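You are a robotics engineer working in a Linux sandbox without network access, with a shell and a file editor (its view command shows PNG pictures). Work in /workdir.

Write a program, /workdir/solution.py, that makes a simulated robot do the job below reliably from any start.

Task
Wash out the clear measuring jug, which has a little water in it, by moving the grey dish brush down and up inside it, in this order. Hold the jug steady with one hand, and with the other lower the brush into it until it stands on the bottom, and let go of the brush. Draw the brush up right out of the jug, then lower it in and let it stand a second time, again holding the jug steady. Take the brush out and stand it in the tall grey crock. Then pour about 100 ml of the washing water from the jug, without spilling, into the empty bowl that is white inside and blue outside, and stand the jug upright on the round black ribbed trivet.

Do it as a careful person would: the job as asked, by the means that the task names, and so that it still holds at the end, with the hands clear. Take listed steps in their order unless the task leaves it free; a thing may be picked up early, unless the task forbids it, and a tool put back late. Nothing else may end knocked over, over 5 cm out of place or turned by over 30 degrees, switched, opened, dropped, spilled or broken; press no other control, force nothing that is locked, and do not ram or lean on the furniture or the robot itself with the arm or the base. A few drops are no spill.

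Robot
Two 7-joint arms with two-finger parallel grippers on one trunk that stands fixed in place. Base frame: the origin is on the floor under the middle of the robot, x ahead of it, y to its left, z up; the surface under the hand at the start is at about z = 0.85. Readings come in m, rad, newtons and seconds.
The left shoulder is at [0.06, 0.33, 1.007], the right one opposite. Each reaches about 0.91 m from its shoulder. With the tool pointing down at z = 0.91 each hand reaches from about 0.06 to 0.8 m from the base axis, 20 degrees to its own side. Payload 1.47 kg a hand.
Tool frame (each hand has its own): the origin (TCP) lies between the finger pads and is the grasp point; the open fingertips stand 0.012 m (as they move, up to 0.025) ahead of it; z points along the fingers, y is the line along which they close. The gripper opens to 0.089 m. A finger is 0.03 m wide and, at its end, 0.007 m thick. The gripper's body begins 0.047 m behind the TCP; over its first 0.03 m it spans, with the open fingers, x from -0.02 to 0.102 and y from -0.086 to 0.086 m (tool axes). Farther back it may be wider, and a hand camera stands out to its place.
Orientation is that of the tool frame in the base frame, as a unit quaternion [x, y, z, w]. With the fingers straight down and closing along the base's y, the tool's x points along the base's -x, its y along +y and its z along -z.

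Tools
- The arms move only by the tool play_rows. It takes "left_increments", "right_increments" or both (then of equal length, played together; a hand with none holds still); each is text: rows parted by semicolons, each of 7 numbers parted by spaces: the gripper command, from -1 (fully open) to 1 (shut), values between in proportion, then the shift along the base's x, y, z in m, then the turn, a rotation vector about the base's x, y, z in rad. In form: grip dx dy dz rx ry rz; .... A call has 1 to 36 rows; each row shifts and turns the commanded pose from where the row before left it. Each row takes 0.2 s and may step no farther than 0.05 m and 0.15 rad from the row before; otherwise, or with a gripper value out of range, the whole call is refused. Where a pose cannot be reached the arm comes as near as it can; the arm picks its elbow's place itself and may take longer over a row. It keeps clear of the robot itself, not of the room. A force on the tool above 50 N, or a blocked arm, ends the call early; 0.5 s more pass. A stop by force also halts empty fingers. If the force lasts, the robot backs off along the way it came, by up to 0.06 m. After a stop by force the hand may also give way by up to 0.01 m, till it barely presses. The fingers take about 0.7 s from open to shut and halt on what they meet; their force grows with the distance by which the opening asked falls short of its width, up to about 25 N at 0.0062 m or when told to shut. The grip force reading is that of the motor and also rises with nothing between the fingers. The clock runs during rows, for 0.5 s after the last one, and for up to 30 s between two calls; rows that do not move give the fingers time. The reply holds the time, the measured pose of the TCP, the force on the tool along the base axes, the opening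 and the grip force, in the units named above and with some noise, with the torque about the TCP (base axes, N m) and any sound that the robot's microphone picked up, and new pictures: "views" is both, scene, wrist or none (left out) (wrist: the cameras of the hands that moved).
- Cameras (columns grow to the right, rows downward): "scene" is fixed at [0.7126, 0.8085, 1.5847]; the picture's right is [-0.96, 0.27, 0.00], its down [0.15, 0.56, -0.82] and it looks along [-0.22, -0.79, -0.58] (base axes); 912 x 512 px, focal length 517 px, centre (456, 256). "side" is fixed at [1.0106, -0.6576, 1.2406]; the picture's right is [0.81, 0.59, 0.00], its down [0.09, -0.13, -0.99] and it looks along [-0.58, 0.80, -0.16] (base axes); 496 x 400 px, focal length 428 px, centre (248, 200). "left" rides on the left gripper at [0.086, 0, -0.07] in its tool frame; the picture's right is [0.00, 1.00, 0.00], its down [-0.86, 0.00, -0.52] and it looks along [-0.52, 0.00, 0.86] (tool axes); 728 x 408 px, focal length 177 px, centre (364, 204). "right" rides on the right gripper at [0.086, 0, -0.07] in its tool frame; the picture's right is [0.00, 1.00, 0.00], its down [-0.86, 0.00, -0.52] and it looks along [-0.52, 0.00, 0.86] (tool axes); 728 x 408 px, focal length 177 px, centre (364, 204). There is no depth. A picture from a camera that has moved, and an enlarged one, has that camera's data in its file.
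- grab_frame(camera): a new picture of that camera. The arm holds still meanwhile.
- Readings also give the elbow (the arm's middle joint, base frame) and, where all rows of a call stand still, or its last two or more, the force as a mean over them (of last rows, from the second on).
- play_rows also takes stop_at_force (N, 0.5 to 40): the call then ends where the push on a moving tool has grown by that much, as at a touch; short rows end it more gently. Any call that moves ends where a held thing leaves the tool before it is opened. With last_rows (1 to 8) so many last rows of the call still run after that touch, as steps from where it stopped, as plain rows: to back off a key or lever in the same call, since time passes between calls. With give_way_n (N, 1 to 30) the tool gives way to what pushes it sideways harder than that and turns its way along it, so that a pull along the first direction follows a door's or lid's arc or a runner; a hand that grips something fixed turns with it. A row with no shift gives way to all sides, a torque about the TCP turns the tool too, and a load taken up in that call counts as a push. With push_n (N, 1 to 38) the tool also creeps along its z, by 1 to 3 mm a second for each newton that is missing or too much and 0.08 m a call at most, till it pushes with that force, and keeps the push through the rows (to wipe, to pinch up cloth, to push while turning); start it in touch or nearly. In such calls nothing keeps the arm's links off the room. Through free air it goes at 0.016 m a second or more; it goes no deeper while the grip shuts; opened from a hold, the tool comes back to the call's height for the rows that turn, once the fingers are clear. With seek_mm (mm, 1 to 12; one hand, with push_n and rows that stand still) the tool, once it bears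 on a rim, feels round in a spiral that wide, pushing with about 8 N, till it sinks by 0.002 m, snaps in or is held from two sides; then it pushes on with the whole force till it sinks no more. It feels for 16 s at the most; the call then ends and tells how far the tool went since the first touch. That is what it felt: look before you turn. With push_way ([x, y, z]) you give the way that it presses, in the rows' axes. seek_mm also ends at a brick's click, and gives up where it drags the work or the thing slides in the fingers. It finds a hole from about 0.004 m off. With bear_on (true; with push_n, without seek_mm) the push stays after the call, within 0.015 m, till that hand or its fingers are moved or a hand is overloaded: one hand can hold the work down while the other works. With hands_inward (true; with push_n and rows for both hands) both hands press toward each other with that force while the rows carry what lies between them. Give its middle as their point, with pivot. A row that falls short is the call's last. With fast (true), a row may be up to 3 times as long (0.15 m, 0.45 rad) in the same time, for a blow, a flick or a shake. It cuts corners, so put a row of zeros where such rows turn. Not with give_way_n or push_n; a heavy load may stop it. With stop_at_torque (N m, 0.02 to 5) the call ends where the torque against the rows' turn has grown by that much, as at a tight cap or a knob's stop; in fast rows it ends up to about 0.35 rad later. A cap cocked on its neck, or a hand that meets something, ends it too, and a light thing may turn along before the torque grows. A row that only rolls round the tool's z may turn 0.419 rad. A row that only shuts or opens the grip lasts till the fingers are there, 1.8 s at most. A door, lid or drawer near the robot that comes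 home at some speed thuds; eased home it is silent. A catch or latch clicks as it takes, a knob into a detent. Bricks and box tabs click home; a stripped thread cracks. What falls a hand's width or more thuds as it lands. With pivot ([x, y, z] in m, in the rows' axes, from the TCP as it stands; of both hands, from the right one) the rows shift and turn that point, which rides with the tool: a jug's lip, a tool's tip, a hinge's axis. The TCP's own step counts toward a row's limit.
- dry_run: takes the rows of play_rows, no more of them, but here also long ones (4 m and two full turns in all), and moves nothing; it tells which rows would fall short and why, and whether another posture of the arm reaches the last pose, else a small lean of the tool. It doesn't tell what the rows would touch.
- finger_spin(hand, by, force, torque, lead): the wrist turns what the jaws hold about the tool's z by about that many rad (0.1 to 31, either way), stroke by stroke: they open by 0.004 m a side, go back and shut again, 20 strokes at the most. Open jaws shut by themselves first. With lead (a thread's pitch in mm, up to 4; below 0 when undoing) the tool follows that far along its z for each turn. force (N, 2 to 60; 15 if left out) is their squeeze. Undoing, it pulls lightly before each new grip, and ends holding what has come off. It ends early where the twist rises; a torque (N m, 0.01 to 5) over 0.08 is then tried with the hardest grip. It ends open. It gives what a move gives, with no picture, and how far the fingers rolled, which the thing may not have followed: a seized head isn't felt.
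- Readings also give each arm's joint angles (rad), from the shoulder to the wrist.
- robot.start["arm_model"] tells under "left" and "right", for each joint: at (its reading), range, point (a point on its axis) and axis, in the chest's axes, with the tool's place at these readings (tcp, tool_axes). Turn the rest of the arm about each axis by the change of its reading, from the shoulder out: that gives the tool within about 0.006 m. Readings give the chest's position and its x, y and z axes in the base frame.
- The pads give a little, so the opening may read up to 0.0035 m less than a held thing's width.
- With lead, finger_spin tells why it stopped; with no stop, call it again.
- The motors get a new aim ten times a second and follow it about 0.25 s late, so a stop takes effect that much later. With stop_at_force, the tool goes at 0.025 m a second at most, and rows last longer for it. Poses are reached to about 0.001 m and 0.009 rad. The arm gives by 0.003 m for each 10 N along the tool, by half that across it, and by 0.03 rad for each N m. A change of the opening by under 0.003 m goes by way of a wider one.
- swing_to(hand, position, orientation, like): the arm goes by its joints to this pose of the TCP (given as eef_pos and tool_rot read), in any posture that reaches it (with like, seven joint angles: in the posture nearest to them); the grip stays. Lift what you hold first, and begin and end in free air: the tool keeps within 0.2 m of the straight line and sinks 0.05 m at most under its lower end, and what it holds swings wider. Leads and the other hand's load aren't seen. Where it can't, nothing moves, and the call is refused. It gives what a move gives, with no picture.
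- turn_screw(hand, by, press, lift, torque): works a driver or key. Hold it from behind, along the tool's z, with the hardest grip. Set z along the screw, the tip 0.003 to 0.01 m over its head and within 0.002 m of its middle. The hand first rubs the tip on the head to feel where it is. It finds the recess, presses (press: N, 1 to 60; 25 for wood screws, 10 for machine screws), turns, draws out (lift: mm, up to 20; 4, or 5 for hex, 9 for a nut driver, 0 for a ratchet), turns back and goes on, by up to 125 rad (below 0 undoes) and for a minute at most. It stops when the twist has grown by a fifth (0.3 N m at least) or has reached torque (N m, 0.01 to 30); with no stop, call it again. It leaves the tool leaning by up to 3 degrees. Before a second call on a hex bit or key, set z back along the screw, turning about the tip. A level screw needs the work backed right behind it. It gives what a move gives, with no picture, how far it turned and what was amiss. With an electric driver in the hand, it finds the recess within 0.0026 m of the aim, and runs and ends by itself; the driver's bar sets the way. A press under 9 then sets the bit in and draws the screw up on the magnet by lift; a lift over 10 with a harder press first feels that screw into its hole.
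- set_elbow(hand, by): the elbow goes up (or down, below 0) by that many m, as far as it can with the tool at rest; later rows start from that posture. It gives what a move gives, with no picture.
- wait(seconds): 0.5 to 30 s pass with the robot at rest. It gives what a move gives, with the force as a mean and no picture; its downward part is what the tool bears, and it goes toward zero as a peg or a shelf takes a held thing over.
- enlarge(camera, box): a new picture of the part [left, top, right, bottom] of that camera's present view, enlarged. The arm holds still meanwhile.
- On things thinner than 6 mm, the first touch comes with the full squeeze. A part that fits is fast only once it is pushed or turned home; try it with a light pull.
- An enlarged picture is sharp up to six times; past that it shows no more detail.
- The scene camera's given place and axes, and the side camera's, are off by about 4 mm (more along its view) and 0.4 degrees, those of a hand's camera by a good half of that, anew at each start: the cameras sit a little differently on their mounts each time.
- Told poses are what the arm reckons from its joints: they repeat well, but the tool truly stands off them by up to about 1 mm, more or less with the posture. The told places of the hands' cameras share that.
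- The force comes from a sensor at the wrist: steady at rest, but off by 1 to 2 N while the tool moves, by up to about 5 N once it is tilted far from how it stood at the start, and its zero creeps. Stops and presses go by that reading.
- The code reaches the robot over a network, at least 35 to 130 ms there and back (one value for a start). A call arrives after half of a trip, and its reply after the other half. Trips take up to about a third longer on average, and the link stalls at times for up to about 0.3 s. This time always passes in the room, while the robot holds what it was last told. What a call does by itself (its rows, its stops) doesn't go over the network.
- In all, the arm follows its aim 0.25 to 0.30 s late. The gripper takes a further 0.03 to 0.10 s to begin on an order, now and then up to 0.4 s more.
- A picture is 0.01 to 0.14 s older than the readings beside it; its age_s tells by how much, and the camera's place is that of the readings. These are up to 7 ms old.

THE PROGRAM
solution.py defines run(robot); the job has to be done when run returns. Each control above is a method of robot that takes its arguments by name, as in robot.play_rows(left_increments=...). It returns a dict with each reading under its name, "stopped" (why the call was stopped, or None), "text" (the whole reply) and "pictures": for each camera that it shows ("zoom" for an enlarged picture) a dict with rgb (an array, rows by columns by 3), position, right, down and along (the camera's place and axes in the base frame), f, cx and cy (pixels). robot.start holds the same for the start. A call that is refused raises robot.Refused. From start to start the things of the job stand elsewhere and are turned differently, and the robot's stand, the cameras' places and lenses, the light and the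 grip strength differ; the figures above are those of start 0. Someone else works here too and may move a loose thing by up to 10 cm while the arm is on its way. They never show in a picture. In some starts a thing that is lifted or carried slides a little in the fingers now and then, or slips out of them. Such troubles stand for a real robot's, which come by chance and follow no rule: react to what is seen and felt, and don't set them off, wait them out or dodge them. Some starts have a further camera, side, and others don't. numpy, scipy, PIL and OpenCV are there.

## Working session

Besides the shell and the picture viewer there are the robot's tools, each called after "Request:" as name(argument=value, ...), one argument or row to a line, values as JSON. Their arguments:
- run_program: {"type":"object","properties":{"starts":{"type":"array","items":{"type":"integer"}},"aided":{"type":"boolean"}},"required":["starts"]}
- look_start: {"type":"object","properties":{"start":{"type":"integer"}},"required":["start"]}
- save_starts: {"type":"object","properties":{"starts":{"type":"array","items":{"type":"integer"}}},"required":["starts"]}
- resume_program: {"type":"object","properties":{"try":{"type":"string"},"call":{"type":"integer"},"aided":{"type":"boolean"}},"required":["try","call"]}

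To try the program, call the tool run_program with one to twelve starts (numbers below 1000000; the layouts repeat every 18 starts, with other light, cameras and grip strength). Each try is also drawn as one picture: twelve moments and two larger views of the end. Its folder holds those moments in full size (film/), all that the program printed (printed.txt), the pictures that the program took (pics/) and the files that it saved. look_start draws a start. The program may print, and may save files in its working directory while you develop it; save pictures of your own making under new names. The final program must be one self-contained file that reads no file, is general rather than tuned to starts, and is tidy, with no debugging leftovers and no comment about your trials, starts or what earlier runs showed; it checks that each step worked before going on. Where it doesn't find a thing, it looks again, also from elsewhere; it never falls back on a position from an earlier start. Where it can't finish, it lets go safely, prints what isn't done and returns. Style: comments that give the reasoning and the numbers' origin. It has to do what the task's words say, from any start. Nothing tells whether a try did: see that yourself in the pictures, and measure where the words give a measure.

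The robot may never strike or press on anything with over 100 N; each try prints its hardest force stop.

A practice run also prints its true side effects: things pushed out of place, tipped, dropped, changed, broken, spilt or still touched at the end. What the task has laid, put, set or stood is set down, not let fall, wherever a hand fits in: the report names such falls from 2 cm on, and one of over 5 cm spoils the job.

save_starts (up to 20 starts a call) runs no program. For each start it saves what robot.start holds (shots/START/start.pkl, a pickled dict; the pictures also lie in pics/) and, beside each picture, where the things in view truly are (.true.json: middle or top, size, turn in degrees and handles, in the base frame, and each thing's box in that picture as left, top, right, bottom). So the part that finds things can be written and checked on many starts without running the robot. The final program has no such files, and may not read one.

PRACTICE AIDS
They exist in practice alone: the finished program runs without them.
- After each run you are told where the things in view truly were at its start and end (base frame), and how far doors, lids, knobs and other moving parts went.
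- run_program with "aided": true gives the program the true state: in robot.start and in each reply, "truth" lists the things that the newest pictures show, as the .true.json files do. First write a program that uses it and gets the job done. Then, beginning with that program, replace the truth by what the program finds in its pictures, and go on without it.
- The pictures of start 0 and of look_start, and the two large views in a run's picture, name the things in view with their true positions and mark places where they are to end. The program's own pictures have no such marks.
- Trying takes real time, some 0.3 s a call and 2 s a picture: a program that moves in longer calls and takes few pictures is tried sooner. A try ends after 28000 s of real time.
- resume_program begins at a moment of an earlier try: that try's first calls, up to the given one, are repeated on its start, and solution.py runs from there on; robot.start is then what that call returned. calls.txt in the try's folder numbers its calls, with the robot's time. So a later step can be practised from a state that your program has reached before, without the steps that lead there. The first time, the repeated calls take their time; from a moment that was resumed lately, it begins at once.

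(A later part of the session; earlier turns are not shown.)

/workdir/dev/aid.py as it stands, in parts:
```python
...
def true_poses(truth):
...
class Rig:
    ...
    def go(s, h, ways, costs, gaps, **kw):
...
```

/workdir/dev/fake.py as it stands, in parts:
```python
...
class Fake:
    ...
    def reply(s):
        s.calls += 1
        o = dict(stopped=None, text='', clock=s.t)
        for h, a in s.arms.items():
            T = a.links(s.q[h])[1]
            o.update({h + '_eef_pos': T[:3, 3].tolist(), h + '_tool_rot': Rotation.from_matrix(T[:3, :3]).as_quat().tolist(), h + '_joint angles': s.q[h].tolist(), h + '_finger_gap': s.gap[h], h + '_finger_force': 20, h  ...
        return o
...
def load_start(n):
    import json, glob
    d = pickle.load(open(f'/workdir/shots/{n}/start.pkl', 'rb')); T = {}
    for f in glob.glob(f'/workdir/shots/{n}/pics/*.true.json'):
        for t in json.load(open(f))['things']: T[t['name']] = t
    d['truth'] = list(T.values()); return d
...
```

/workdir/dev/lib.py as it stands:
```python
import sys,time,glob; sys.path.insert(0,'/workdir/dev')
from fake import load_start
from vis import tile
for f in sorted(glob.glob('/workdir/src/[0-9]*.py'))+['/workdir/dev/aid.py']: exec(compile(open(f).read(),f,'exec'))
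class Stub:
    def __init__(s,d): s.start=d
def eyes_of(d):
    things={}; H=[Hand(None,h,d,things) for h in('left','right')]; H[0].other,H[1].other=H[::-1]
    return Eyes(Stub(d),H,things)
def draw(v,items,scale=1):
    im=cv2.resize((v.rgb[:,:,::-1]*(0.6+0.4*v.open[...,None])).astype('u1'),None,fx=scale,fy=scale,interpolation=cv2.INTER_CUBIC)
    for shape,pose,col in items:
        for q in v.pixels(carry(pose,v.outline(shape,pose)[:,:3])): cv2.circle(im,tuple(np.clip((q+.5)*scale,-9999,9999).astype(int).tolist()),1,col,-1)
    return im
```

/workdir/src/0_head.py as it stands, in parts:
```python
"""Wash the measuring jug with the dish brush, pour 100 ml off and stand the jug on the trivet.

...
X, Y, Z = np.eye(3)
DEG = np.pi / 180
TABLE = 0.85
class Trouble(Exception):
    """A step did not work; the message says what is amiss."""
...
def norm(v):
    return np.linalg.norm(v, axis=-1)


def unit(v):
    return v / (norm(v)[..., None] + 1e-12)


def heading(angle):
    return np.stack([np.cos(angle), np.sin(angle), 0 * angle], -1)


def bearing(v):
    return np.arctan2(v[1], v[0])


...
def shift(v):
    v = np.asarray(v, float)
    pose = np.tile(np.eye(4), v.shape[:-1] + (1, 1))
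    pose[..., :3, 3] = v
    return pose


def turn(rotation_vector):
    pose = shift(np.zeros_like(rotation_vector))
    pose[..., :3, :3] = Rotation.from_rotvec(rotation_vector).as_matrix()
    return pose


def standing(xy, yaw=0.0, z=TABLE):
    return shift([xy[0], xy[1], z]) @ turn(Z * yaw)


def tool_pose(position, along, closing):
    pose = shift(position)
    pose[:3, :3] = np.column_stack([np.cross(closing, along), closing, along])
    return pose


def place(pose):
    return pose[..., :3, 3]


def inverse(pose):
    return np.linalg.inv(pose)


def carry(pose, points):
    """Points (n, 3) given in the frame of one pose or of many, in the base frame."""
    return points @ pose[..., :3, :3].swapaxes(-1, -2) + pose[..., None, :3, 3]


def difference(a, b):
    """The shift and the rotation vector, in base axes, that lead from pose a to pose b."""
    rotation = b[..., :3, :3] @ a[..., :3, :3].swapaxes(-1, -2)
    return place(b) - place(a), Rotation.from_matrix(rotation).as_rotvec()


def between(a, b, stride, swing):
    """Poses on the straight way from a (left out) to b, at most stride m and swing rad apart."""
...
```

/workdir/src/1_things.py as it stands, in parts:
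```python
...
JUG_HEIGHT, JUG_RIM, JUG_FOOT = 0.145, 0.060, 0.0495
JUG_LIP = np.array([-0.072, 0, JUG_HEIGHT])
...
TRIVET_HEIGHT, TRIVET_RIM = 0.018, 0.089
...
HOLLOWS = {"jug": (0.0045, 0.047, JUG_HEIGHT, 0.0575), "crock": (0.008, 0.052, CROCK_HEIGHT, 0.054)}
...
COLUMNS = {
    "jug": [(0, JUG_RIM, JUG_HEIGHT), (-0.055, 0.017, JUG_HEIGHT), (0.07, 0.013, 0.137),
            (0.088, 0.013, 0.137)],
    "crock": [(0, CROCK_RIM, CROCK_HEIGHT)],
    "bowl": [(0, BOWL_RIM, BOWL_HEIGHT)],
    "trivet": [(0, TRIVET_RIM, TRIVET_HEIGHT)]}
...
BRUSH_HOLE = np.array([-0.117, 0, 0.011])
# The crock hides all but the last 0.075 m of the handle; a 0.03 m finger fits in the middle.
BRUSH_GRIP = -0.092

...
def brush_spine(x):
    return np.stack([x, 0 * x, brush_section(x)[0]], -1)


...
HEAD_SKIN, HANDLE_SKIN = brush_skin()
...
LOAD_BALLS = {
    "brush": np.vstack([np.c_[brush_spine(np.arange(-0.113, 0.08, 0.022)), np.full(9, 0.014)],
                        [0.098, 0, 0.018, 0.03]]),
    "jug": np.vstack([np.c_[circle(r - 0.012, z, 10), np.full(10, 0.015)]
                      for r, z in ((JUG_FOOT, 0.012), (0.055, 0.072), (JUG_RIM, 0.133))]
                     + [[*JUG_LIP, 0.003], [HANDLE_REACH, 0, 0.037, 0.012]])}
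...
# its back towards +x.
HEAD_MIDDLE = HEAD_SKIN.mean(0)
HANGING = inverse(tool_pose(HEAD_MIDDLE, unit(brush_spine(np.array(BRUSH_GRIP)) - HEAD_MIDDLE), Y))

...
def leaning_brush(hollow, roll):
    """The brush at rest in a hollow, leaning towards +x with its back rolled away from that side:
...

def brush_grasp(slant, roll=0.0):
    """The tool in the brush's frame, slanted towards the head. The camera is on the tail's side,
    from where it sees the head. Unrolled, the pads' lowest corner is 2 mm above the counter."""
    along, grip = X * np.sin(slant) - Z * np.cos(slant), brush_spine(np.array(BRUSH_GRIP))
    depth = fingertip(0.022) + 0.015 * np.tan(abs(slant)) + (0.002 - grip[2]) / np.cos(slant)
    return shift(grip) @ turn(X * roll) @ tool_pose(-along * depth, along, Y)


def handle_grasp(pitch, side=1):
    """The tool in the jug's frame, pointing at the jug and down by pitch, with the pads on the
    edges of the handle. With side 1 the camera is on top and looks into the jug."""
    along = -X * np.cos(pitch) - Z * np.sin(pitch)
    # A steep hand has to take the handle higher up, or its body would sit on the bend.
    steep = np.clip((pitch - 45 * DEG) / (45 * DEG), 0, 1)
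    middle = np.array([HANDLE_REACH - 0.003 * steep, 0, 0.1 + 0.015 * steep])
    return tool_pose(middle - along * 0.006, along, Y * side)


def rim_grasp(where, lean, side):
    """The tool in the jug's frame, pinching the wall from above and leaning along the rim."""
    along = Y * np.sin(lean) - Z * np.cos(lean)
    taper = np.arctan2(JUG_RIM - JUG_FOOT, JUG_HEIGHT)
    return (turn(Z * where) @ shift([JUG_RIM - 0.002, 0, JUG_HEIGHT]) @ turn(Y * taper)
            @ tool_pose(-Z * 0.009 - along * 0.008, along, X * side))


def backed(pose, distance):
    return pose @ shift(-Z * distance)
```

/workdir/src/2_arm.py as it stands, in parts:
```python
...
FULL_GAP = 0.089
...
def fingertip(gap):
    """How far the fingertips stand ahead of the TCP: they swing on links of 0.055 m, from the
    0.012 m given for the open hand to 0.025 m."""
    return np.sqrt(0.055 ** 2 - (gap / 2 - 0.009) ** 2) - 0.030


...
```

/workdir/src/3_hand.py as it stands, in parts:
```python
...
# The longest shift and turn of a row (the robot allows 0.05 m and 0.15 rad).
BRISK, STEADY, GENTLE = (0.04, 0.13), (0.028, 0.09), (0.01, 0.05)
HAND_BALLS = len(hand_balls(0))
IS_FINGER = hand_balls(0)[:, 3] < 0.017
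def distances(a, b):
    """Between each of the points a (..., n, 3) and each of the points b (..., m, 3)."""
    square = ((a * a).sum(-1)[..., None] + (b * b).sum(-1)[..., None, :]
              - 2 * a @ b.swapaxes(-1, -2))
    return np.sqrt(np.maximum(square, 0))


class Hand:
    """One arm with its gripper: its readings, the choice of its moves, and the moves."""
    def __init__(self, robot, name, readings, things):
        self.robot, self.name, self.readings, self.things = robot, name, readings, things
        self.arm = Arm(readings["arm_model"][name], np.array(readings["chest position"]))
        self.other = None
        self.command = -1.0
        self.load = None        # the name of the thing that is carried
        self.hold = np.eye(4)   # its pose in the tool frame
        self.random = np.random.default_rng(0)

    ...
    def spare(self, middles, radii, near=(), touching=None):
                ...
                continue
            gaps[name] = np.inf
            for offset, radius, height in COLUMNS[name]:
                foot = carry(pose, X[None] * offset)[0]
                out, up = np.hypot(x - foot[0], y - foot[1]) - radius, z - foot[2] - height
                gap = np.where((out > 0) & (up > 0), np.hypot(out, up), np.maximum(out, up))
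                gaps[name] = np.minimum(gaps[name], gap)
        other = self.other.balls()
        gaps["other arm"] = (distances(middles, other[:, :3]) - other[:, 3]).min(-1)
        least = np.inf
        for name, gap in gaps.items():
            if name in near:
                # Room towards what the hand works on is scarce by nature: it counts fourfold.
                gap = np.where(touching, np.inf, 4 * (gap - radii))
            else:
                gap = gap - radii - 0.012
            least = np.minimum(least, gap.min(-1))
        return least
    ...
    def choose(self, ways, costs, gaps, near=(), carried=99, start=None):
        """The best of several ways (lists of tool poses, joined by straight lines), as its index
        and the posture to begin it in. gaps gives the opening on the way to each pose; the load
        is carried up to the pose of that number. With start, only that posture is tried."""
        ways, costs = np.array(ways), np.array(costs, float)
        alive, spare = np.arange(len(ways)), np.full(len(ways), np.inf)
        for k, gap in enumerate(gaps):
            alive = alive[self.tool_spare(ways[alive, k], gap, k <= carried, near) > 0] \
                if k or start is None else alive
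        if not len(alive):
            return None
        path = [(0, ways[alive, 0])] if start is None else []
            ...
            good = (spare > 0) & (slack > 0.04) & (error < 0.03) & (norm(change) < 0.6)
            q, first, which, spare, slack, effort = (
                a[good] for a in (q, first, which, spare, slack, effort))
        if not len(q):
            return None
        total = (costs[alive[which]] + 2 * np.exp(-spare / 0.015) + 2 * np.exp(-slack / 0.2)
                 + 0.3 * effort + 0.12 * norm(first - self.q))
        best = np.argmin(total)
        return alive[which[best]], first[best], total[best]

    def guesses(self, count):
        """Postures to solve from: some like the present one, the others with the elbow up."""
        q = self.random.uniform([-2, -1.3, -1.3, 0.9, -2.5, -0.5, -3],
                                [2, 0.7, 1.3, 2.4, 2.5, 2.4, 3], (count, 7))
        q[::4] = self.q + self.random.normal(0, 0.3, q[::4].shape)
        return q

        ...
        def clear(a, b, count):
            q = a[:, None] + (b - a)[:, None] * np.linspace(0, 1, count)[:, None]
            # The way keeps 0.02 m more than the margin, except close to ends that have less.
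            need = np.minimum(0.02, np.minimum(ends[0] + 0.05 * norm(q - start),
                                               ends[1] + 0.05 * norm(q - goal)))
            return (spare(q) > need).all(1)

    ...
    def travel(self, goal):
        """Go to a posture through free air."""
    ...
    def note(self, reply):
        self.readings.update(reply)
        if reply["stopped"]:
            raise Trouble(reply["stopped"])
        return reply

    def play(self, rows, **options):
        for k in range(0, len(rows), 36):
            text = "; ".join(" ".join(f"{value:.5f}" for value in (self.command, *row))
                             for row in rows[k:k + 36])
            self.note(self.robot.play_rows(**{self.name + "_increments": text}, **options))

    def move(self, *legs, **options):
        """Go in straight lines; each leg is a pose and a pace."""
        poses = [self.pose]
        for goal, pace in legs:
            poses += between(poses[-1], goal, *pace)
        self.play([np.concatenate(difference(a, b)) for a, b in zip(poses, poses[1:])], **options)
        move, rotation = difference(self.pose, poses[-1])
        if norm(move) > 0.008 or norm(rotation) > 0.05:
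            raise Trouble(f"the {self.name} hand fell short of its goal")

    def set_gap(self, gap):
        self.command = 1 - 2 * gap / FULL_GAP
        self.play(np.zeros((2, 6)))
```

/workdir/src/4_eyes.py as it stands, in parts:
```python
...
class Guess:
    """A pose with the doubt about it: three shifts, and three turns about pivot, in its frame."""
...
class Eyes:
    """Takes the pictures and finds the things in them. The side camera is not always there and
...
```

```bash
cd /workdir; python3 - <<'E'
s=open('src/1_things.py').read()
s=s.replace('''# The crock hides all but the last 0.075 m of the handle; a 0.03 m finger fits in the middle.
BRUSH_GRIP = -0.092''','''# As near to the brush's middle as leaves the 0.03 m wide fingers clear of the crock's rim.
BRUSH_GRIP = -0.078''')
a=s.index('def brush_grasp'); b=s.index('def handle_grasp')
s=s[:a]+'''def brush_grasp(brush, slant, roll):
    """The tool on the brush's handle, slanted towards the head, with the camera on the tail's
    side. It goes as deep as leaves the pads' lowest corner 1.5 mm above the counter."""
    pose = (brush @ shift(GRIP_POINT) @ turn(X * roll)
            @ tool_pose(np.zeros(3), X * np.sin(slant) - Z * np.cos(slant), Y))
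    corners = np.array(list(itertools.product((-0.015, 0.015), (-0.035, 0.035), [fingertip(0.02)])))
    lack = TABLE + 0.0015 - carry(pose, corners)[:, 2].min()
    return backed(pose, max(0.01, lack / max(-pose[2, 2], 0.1)))


'''+s[b:]
s=s.replace('''HEAD_MIDDLE = HEAD_SKIN.mean(0)
HANGING = inverse(tool_pose(HEAD_MIDDLE, unit(brush_spine(np.array(BRUSH_GRIP)) - HEAD_MIDDLE), Y))''','''HEAD_MIDDLE, GRIP_POINT = HEAD_SKIN.mean(0), brush_spine(np.array(BRUSH_GRIP))
HANGING = inverse(tool_pose(HEAD_MIDDLE, unit(GRIP_POINT - HEAD_MIDDLE), Y))''')
s=s.rstrip()+'''


def raised(pose, height):
    return shift(Z * height) @ pose


def pouring(bowl, side, tilt):
    """The jug tilted over the bowl from that side. The lip stays 0.015 m short of the bowl's
    middle, where the stream lands, and as low as leaves the jug's foot 0.09 m above the counter."""
    height = np.interp(tilt / DEG, [0, 30, 60, 70, 80], [0.29, 0.23, 0.148, 0.122, 0.1])
    return standing(place(bowl), side) @ shift([0.015, 0, height]) @ turn(Y * -tilt) @ shift(-JUG_LIP)


def tilt_that_leaves(ml):
    """From the volume of the jug's cone that lies below the level of its lip."""
    return np.interp(ml, [0, 2, 20, 38, 60, 98, 143], [88, 85, 82, 80, 78, 75, 72]) * DEG


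'''
open('src/1_things.py','w').write(s)

s=open('src/3_hand.py').read()
s=s.replace('''        return alive[which[best]], first[best], total[best]
''','''        self.last = alive[which[best]], total[best]
        return Plan(ways[alive[which[best]]], first[best])
''').replace('''as its index
        and the posture''','''with
        the posture''').replace('''HAND_BALLS = len''','''Plan = namedtuple("Plan", "way posture")
HAND_BALLS = len''')
s=s.replace('''    def guesses(self''','''    def begin(self, ways, costs, gaps, near, carried=99):
        """Go to the first pose of the best way, and return that way. One that begins close by
        is reached in a straight line; else the arm takes the posture that suits the way best."""
        move, rotation = difference(self.pose, np.array(ways)[:, 0])
        close = np.flatnonzero((norm(move) < 0.13) & (norm(rotation) < 0.7))
        plan = len(close) and self.choose(
            [[self.pose, *ways[k]] for k in close], (costs + 0.5 * norm(rotation))[close],
            [self.gap, *gaps], near, carried + 1, self.q)
        if plan:
            self.move((plan.way[1], STEADY))
            return plan.way[1:]
        plan = self.choose(ways, costs, gaps, near, carried)
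        if not plan:
            raise Trouble(f"the {self.name} hand cannot get at the {near[0]}")
        self.travel(plan.posture)
        return plan.way

    def guesses(self''')
s=s.replace('''        gaps["other arm"] = (distances(middles, other[:, :3]) - other[:, 3]).min(-1)
''','''        # Where the other arm is, is known to 1 mm: it needs less of a margin.
        gaps["other arm"] = (distances(middles, other[:, :3]) - other[:, 3]).min(-1) + 0.007
''')
s=s.replace('''        poses = [self.pose]
        for goal, pace in legs:
            poses += between(poses[-1], goal, *pace)
        self.play([np.concatenate(difference(a, b)) for a, b in zip(poses, poses[1:])], **options)
''','''        poses = [self.pose]
        for goal, pace in legs:
            poses += between(poses[-1], goal, *pace)
        rows = [np.concatenate(difference(a, b)) for a, b in zip(poses, poses[1:])]
        if np.abs(rows).sum() > 0.003:
            self.play(rows, **options)
''')
s=s.replace('''    def set_gap(self, gap):
        self.command = 1 - 2 * gap / FULL_GAP
        self.play(np.zeros((2, 6)))
''','''    def touch_down(self, depth):
        """Lower the load by at most that much; tells whether it came to stand on something.
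        2.5 N is just above the error of the force reading while the tool moves."""
        try:
            self.move((raised(self.pose, -depth), CREEPING), stop_at_force=2.5)
        except Trouble as stop:
            if "as much as was asked" in str(stop):
                return True
            raise
        return False

    def set_gap(self, gap):
        command, self.command = self.command, 1 - 2 * gap / FULL_GAP
        if command != self.command or abs(self.gap - gap) > 0.005:
            self.play(np.zeros((2, 6)))

    def grip(self, name):
        """Shut the fingers. All that they are to take is between 0.003 and 0.025 m thick."""
        self.set_gap(0)
        if not THINNEST[name] < self.gap < 0.03:
            raise Trouble(f"the {self.name} hand missed the {name}")

    def take(self, name):
        self.grip(name)
        self.load, self.hold = name, inverse(self.pose) @ self.things[name]

    def let_go(self, gap):
        self.load = None
        self.set_gap(gap)
''').replace('''BRISK, STEADY, GENTLE = (0.04, 0.13), (0.028, 0.09), (0.01, 0.05)
''','''BRISK, STEADY, GENTLE, CREEPING = (0.04, 0.13), (0.028, 0.09), (0.01, 0.05), (0.0025, 0.02)
POURING = (0.01, 0.02)
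THINNEST = {"brush": 0.009, "jug": 0.0012}
''').replace('''        if reply["stopped"]:
            raise Trouble(reply["stopped"])
''','''        if self.load and self.gap < THINNEST[self.load]:
            name, self.load = self.load, None
            raise Trouble(f"the {name} slipped out of the {self.name} hand")
        if self.load:
            self.things[self.load] = self.pose @ self.hold
        if reply["stopped"]:
            raise Trouble(reply["stopped"])
''').replace('''        self.random = np''','''        self.way_out = None     # where it backs off to from among the things
        self.random = np''')
open('src/3_hand.py','w').write(s.rstrip()+'\n\n\n')
E
cat > src/5_job.py <<'E'
# ---------------------------------------------------------------------------------------------
# The job
# ---------------------------------------------------------------------------------------------

WANTED = 100   # ml
WATER = 120    # ml, from its level in the jug; it only sets the first tilt, the bowl is measured
# Openings that leave about 0.017 m on each side of the part that is to be taken.
OPEN_FOR_HANDLE, OPEN_FOR_RIM = 0.058, 0.04
BACK_OFF = 0.07


class Job:
    """Each step starts from whatever state it finds, so that it can be taken up again."""

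    def __init__(self, robot):
        self.robot, self.things = robot, {}
        readings = dict(robot.start)
        self.hands = left, right = [Hand(robot, name, readings, self.things)
                                    for name in ("left", "right")]
        left.other, right.other = right, left
        self.eyes = Eyes(robot, self.hands, self.things)
        self.jug_hand, self.brush_hand = self.hands
        self.steadied = False
        self.poured = 0

    def wait(self, hand, seconds):
        hand.note(self.robot.wait(seconds=seconds))

    def survey(self):
        # The plainest things first: the place that one takes up is then ruled out for the next.
        self.eyes.survey([name for name in ("crock", "bowl", "trivet", "jug", "brush")
                          if name not in self.things])
        if self.things["trivet"][1, 3] < self.things["crock"][1, 3]:
            self.brush_hand, self.jug_hand = self.hands

    def has_moved(self, name, limit=0.012):
        before = self.things[name]
        self.eyes.locate(name)
        move, rotation = difference(before, self.things[name])
        return norm(move) > limit or norm(rotation) > 8 * DEG

    def approach(self, hand, name, begin):
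        """Begin a way to a thing and look at it again from there, until it has stayed put.
        Returns the way, corrected by that last and closest look."""
        for _ in range(4):
            planned = self.things[name]
            way = begin()
            if not self.has_moved(name):
                way = self.things[name] @ inverse(planned) @ way
                hand.way_out = way[0]
                return way
        raise Trouble(f"the {name} does not stay in one place")

    def back_off(self, hand):
        goal, hand.way_out = hand.way_out, None
        if goal is not None:
            hand.move((goal, STEADY))

    def park(self, hand, reach=0.3, width=0.4):
        """Take an empty hand up and out to its own side, looking down."""
        spots = itertools.product((reach, reach + 0.08), (width, width + 0.1), (0.38, 0.46))
        side = np.sign(hand.arm.shoulder[1])
        ways = [[tool_pose([x, side * y, TABLE + z], -Z, Y)] for x, y, z in spots]
        hand.begin(ways, 0.1 * np.arange(len(ways)), [hand.gap], ["side"])

    # ----- The jug held steady

    def open_for_jug(self, grasp):
        on_rim = norm((place(grasp) - place(self.things["jug"]))[:2]) < JUG_RIM + 0.01
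        return OPEN_FOR_RIM if on_rim else OPEN_FOR_HANDLE

    def way_to_jug(self, grasp):
        pose = self.things["jug"] @ grasp
        on_rim = self.open_for_jug(pose) == OPEN_FOR_RIM
        return [raised(pose, BACK_OFF) if on_rim else backed(pose, BACK_OFF), pose]

    def close_in_on_jug(self, begin):
        hand = self.jug_hand
        way = self.approach(hand, "jug", begin)
        hand.set_gap(self.open_for_jug(way[1]))
        hand.move((way[0], STEADY), (way[1], GENTLE))
        return way

    def steady_jug(self):
        """Hold the jug where it stands: by the handle, or by the rim if the handle points to the
        side that the brush comes from."""
        hand = self.jug_hand
        grasps = [(handle_grasp(pitch * DEG, side), 0.2 * (side < 0))
                  for pitch in (30, 45, 60, 75) for side in (1, -1)]
        grasps += [(rim_grasp(where * DEG, lean * DEG, side), 1.2)
                   for where in (-135, -110, -85, -60, 60, 85, 110, 135)
                   for lean in (-60, 60) for side in (1, -1)]

        def begin():
            ways = [self.way_to_jug(grasp) for grasp, _ in grasps]
            own_side = np.sign(hand.arm.shoulder[1])
            costs = [cost + own_side * unit(way[1][:2, 2])[1] for way, (_, cost) in zip(ways, grasps)]
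            return hand.begin(ways, costs, [OPEN_FOR_RIM] * 2, ["jug"])

        if not self.steadied:
            self.close_in_on_jug(begin)
            hand.grip("jug")
            self.steadied = True

    def free_jug(self):
        self.steadied = False
        self.jug_hand.let_go(self.open_for_jug(self.jug_hand.pose))
        self.back_off(self.jug_hand)

    # ----- The brush

    def find_brush(self):
        """Tells which hollow the brush stands in; None if it lies on the counter."""
        head = carry(self.things["brush"], HEAD_MIDDLE[None])[0]
        for hollow in HOLLOWS:
            if norm((head - place(self.things[hollow]))[:2]) < JUG_RIM:
                pose = self.eyes.standing_brush(hollow)
                if pose is not None:
                    self.things["brush"] = pose
                    return hollow
        self.eyes.locate("brush")
        return None

    def take_brush(self):
        hand = self.brush_hand
        if hand.load:
            return
        hollow = self.find_brush()
        hand.set_gap(OPEN_FOR_HANDLE)
        way = self.reach_standing_brush(hollow) if hollow else self.reach_lying_brush()
        hand.move((way[1], STEADY), (way[2], GENTLE))
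        hand.take("brush")
        hand.way_out = way[-1]
        hand.move((way[3], GENTLE), *((pose, STEADY) for pose in way[4:]))
        hand.way_out = None

    def reach_lying_brush(self):
        # At 10 degrees the pads' edges lie along the rising handle, which gives the best hold.
        slants = np.array([10, 20, 0, 30, -10])

        def begin():
            grasps = [brush_grasp(self.things["brush"], slant * DEG, 0) for slant in slants]
            ways = [[raised(grasp, z) for z in (0.1, 0.03, 0, 0.02, 0.2)] for grasp in grasps]
            return self.brush_hand.begin(ways, abs(slants - 12) / 15,
                                         [OPEN_FOR_HANDLE] * 3 + [0.024] * 2, ["brush", "counter"])

        return self.approach(self.brush_hand, "brush", begin)

    def hanging(self, hollow, back, height):
        """The brush upright with its lowest point at that height, and its back to that side. In
        the jug it keeps 0.01 m away from the hand that holds the jug."""
        foot = place(self.things[hollow])
        if hollow == "jug":
            foot = foot + 0.01 * unit((foot - place(self.jug_hand.pose)) * [1, 1, 0])
        return standing(foot, back, TABLE + height + 0.026) @ HANGING

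    def reach_standing_brush(self, hollow):
        hand, (floor, _, top, _) = self.brush_hand, HOLLOWS[hollow]
        for _ in range(3):
            brush, before = self.things["brush"], hand.pose
            # Where its back faces once the brush has been set upright by the shortest turn.
            frame = (brush @ inverse(HANGING))[:3, :3]
            back = np.arctan2(frame[1, 0] - frame[0, 1], frame[0, 0] + frame[1, 1])
            out = [raised(brush, 0.012), self.hanging(hollow, back, floor + 0.05),
                   self.hanging(hollow, back, top + 0.06)]
            ways, costs = [], []
            for slant, roll in itertools.product((10, 20, 30, 40), range(-180, 180, 30)):
                grasp = brush_grasp(brush, slant * DEG, roll * DEG)
                ways.append([backed(grasp, BACK_OFF), backed(grasp, 0.035), grasp,
                             *(pose @ inverse(brush) @ grasp for pose in out)])
                costs.append(abs(slant - 20) / 60 + abs(np.sin(2 * roll * DEG)) + abs(roll) / 180)
            way = hand.begin(ways, costs, [OPEN_FOR_HANDLE] * 3 + [0.024] * 3, ["brush", hollow])
            if norm(place(hand.pose) - place(before)) < 0.05:
                break
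            if self.find_brush() != hollow:
                raise Trouble(f"the brush is not in the {hollow}")
        hand.way_out = way[0]
        return way

    def check_load(self, shape, hand):
        """Measure how the load sits in the fingers: it turns most easily about their line."""
        if hand.load == "brush":
            guess = Guess(hand.pose @ hand.hold, [0.005, 0.002, 0.003, 0.08, 0.06, 0.02], GRIP_POINT)
        else:
            guess = Guess(hand.pose @ hand.hold, [0.004] * 3 + [0.04] * 3, place(inverse(hand.hold)))
        pose = self.eyes.check(shape, guess, LOOKS[hand.load].least)
        if pose is not None:
            self.things[hand.load], hand.hold = pose, inverse(hand.pose) @ pose

    def bring_brush_over(self, hollow):
        """The way on from there: down inside, leaning against the rim, and the hand back off.
        With its bristles down (roll 180) the brush does not roll when it is let go."""
        hand, (floor, _, top, _) = self.brush_hand, HOLLOWS[hollow]
        ways, costs = [], []
        for roll, side in itertools.product((180, 150, 210, 90, 270), range(0, 360, 15)):
            rest = standing(place(self.things[hollow]), side * DEG) @ leaning_brush(hollow, roll * DEG)
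            poses = [self.hanging(hollow, (side + roll) * DEG, z) for z in (top + 0.06, floor + 0.05)]
            way = [pose @ inverse(hand.hold) for pose in (*poses, raised(rest, 0.01), rest)]
            ways.append(way + [backed(way[-1], BACK_OFF)])
            costs.append(abs(roll - 180) / 40)
        return hand.begin(ways, costs, [0.024] * 4 + [OPEN_FOR_HANDLE], [hollow, "counter"], 3)

    def stand_brush(self, hollow):
        hand = self.brush_hand
        self.bring_brush_over(hollow)
        if hollow == "crock" and self.has_moved("crock"):
            self.bring_brush_over(hollow)
        self.check_load(brush_outline, hand)
        way = self.bring_brush_over(hollow)
        hand.way_out = way[0]
        hand.move((way[1], STEADY))
        if hollow == "crock" and self.has_moved("crock"):
            raise Trouble("the crock is not round the brush")
        hand.move((way[2], GENTLE))
        if not hand.touch_down(0.03):
            raise Trouble(f"the brush did not meet the bottom of the {hollow}")
        hand.way_out = backed(hand.pose, BACK_OFF)
        hand.let_go(OPEN_FOR_HANDLE)
        self.back_off(hand)
        self.wait(hand, 1)
        if self.find_brush() != hollow:
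            raise Trouble(f"the brush does not stand in the {hollow}")

    def wash(self):
        self.steady_jug()
        self.take_brush()
        self.stand_brush("jug")

    def put_brush_away(self):
        self.eyes.locate("crock")
        self.take_brush()
        self.stand_brush("crock")

    # ----- Pouring

    def on_trivet(self, grasp, turned):
        """The tool with the jug on the trivet, pointing that much aside from straight ahead."""
        trivet = place(self.things["trivet"])
        yaw = bearing(trivet - self.jug_hand.arm.shoulder) - bearing(grasp[:3, 2]) + turned
        return standing(trivet, yaw, TABLE + TRIVET_HEIGHT) @ grasp

    def pouring_ways(self, grasp):
        """For each side of the bowl: over it, tilted, upright again, and onto the trivet."""
        end = self.on_trivet(grasp, 0)
        return [[pouring(self.things["bowl"], side, tilt * DEG) @ grasp
                 for tilt in (0, 30, 60, 86, 60, 30, 0)] + [raised(end, 0.12), end]
                for side in np.arange(0, 360, 20) * DEG]

    def take_jug(self):
        """Held by the handle, the jug's weight twists it between the pads with more than a weak
        grip may bear. The wall beside the handle is much nearer to its middle and lies flat
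        between the pads, so that grasp comes first."""
        hand = self.jug_hand
        grasps = [(rim_grasp(sign * 45 * DEG, -sign * lean * DEG, side), abs(lean - 45) / 60)
                  for sign in (1, -1) for lean in (45, 25, -25, -50) for side in (1, -1)]
        grasps.append((handle_grasp(25 * DEG), 3))

        def begin():
            ways, costs = [], []
            for grasp, cost in grasps:
                first = self.way_to_jug(grasp)
                ways += [[*first, raised(first[1], 0.14), *way] for way in self.pouring_ways(grasp)]
                costs += [cost] * (len(ways) - len(costs))
            return hand.begin(ways, costs, [OPEN_FOR_RIM] * 2 + [0.01] * 10, ["jug"])

        self.eyes.locate("jug")
        way = self.close_in_on_jug(begin)
        hand.take("jug")
        hand.move((raised(way[1], 0.02), GENTLE), (way[2], STEADY))
        hand.way_out = None

    def carry_jug(self, ways, near):
        """Straight and upright to the start of the best of these ways, which is returned."""
        hand = self.jug_hand
        for rise in (0, 0.08):
            detours = [[hand.pose, raised(hand.pose, rise), raised(way[0], rise), *way] for way in ways]
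            plan = hand.choose(detours, [0] * len(ways), [hand.gap] * len(detours[0]), near, start=hand.q)
            if plan:
                hand.move(*((pose, STEADY) for pose in plan.way[1 if rise else 3:4]))
                return plan.way[3:]
        raise Trouble("there is no free way for the jug")

    def pour(self):
        hand = self.jug_hand
        if self.steadied:
            self.free_jug()
        if not hand.load:
            self.park(self.brush_hand, width=0.25)
            self.take_jug()
        shape = drained_jug_outline if self.poured else jug_outline
        for _ in range(3):
            self.carry_jug(self.pouring_ways(inverse(hand.hold)), ["trivet", "counter"])
            if not self.has_moved("bowl"):
                break
        self.check_load(shape, hand)
        side = bearing(self.things["jug"][:3, 0])

        def tilted(angle):
            return pouring(self.things["bowl"], side, angle) @ inverse(hand.hold)

        # The water reaches the lip at 73 degrees.
        hand.way_out = tilted(0)
        hand.move((tilted(30 * DEG), STEADY), (tilted(60 * DEG), STEADY))
        if self.has_moved("bowl", 0.025):
            raise Trouble("the bowl is not under the jug")
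        self.check_load(drained_jug_outline, hand)
        # Two thirds go in first; what the bowl then holds tells how much further to tilt.
        expected = max(self.poured, 2 * WANTED / 3)
        tilt = tilt_that_leaves(WATER - expected)
        for _ in range(5):
            hand.move((tilted(tilt), POURING))
            self.wait(hand, 2.5)
            self.poured = self.eyes.water_in_bowl() or expected
            if self.poured > 0.93 * WANTED:
                break
            tilt += tilt_that_leaves(WATER - WANTED) - tilt_that_leaves(WATER - self.poured)
            expected = WANTED
        hand.move(*((tilted(angle * DEG), STEADY) for angle in (60, 30, 0)))
        hand.way_out = None

    def put_jug_away(self):
        hand = self.jug_hand
        self.check_load(drained_jug_outline, hand)
        for _ in range(3):
            ends = [self.on_trivet(inverse(hand.hold), turned * DEG) for turned in range(-90, 91, 15)]
            planned = self.things["trivet"]
            way = self.carry_jug([[raised(end, 0.12), end] for end in ends], ["trivet", "counter"])
            if not self.has_moved("trivet"):
                break
        end = self.things["trivet"] @ inverse(planned) @ way[1]
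        hand.way_out = way[0]
        hand.move((raised(end, 0.02), STEADY))
        if not hand.touch_down(0.032):
            raise Trouble("the jug did not meet the trivet")
        hand.way_out = self.way_to_jug(inverse(hand.hold))[0]
        self.free_jug()
        self.park(hand)

    def recover(self, attempt):
        raise


def run(robot):
    job = Job(robot)
    steps = [(job.survey, "find the things"),
             (job.wash, "stand the brush in the jug"),
             (job.wash, "stand the brush in the jug a second time"),
             (job.put_brush_away, "stand the brush in the crock"),
             (job.pour, "pour 100 ml into the bowl"),
             (job.put_jug_away, "stand the jug on the trivet")]
    for step, _ in steps:
        step()
E
cat > dev/p1.py <<'E'
# offline check of the planning: fake robot, true places.  p1.py A B [jitter]
import lib, traceback
from lib import *
from fake import Fake
class FakeEyes:
    def __init__(s,robot,hands,things): s.things=things; s.T=robot.T
    def survey(s,names):
        for n in names: s.things[n]=s.T[n]
    def locate(s,n): pass
    def check(s,shape,guess,least): return guess.pose
    def standing_brush(s,h): return s.things['brush']
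    def water_in_bowl(s): return 100
lib.Eyes=FakeEyes
def td(s,depth): s.move((raised(s.pose,-depth+(0.02 if s.load=='brush' else 0.012)),CREEPING)); return True
Hand.touch_down=td
ch=Hand.choose; LOG=[]
def choose(s,*a,**k):
    t=time.process_time(); r=ch(s,*a,**k); f=[x.name for x in traceback.extract_stack() if x.name not in('begin','choose','approach','close_in_on_jug')][-1]
    LOG.append(f"{f[:9]}:"+(f"{s.last[0]}/{s.last[1]:.1f}" if r else 'NO')+(f"({time.process_time()-t:.0f}s)" if time.process_time()-t>1.5 else '')); return r
Hand.choose=choose
jit=float(sys.argv[3]) if len(sys.argv)>3 else 0
for n in range(int(sys.argv[1]),int(sys.argv[2])):
    d=load_start(n%36); f=Fake(vars(lib),d); T=true_poses(d['truth']); rng=np.random.default_rng(n); LOG.clear(); t=time.process_time()
    for k in('crock','bowl','trivet'): T[k]=standing(place(T[k]))
    def foot(k,p): return np.c_[carry(p,LOAD_BALLS['brush'][:,:3]*[1,1,0]),LOAD_BALLS['brush'][:,3]] if k=='brush' else np.array([[*carry(p,X[None]*o)[0],r] for o,r,h in COLUMNS[k]])
    if jit:
      for k in T:
        for _ in range(50):
            p=shift(heading(np.array(rng.uniform(0,7)))*rng.uniform(0,jit))@T[k]@turn(Z*rng.uniform(-4,4)*(k in('jug','brush'))); a=foot(k,p)
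            if a[:,0].min()>0.2 and all((distances(a[:,:3],foot(m,T[m])[:,:3])-a[:,3:]-foot(m,T[m])[:,3]).min()>0.035 for m in T if m!=k): T[k]=p; break
    f.T=T
    try: run(f); r='ok'
    except Trouble as e: r='FAIL '+str(e)
    print(n,'yaw %.0f %.0f'%(bearing(T['jug'][:3,0])/DEG,bearing(T['brush'][:3,0])/DEG),r,'t=%.0f cpu=%.0f'%(f.t,time.process_time()-t),*LOG,flush=True)
E
export OMP_NUM_THREADS=1; cd dev; (python3 p1.py 0 9 > /tmp/o1 2>&1 & python3 p1.py 9 18 >/tmp/o2 2>&1; wait); cat /tmp/o1 /tmp/o2
```

```text
0 yaw 22 95 FAIL the right hand cannot get at the jug t=19 cpu=1 steady_ju:6/0.6 reach_lyi:0/0.9 bring_bru:NO
1 yaw 82 -96 FAIL the right hand cannot get at the brush t=7 cpu=0 steady_ju:6/-0.2 reach_lyi:NO
2 yaw 179 -111 FAIL the right hand cannot get at the brush t=8 cpu=0 steady_ju:5/1.4 reach_lyi:NO
3 yaw 89 -77 FAIL the right hand cannot get at the jug t=15 cpu=0 steady_ju:6/-0.2 reach_lyi:0/0.5 bring_bru:NO
4 yaw -165 155 ok t=113 cpu=6 steady_ju:7/1.4 reach_lyi:0/0.6 bring_bru:53/1.6 bring_bru:12/1.3 reach_sta:4/0.7 bring_bru:12/1.4 bring_bru:12/1.4 reach_sta:4/0.6 bring_bru:5/0.2 bring_bru:2/0.1 park:0/0.3 take_jug:265/3.2(3s) carry_jug:13/1.1 carry_jug:7/0.2 park:0/0.5
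5 yaw 90 -65 FAIL the right hand cannot get at the jug t=15 cpu=0 steady_ju:6/-0.2 reach_lyi:4/2.2 bring_bru:NO
6 yaw -8 82 FAIL the left hand cannot get at the jug t=0 cpu=0 steady_ju:NO
7 yaw -44 92 FAIL there is no free way for the jug t=111 cpu=6 steady_ju:4/2.4 reach_lyi:0/1.3 bring_bru:28/2.1 bring_bru:7/1.8 reach_sta:1/2.1 bring_bru:7/2.0 bring_bru:7/2.0 reach_sta:1/2.1 bring_bru:23/0.3 bring_bru:4/0.3 park:0/0.5 take_jug:NO take_jug:190/3.1(3s) carry_jug:12/2.2 carry_jug:NO carry_jug:NO
8 yaw 173 -94 FAIL the right hand cannot get at the brush t=10 cpu=0 steady_ju:6/0.9 reach_lyi:NO
9 yaw 101 -78 FAIL the right hand cannot get at the jug t=16 cpu=1 steady_ju:6/-0.1 reach_lyi:0/0.5 bring_bru:NO
10 yaw 174 112 ok t=113 cpu=5 steady_ju:5/1.3 reach_lyi:0/0.8 bring_bru:53/1.3 bring_bru:12/0.9 reach_sta:4/0.3 bring_bru:12/0.9 bring_bru:12/0.9 reach_sta:4/0.2 bring_bru:5/0.2 bring_bru:2/0.1 park:0/0.3 take_jug:191/1.1(2s) carry_jug:11/0.9 carry_jug:4/0.1 park:0/0.4
11 yaw -146 -177 ok t=116 cpu=6 steady_ju:5/2.2 reach_lyi:0/0.6 bring_bru:7/1.2 bring_bru:2/0.9 reach_sta:4/1.2 bring_bru:3/1.0 bring_bru:2/0.8 reach_sta:4/0.8 bring_bru:6/0.2 bring_bru:2/0.1 park:0/0.4 take_jug:190/1.1(2s) carry_jug:10/1.3 carry_jug:5/0.4 park:0/0.4
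12 yaw -15 -80 FAIL the left hand cannot get at the jug t=0 cpu=0 steady_ju:NO
13 yaw 90 3 FAIL the right hand cannot get at the jug t=15 cpu=0 steady_ju:6/-0.2 reach_lyi:0/0.5 bring_bru:NO
14 yaw -114 118 FAIL there is no free way for the left arm t=0 cpu=1 steady_ju:0/2.8
15 yaw 88 -59 FAIL the right hand cannot get at the jug t=15 cpu=0 steady_ju:6/-0.2 reach_lyi:0/0.8 bring_bru:NO
16 yaw 2 78 FAIL the left hand cannot get at the jug t=0 cpu=0 steady_ju:NO
17 yaw -22 -85 FAIL the left hand cannot get at the jug t=0 cpu=0 steady_ju:NO
```

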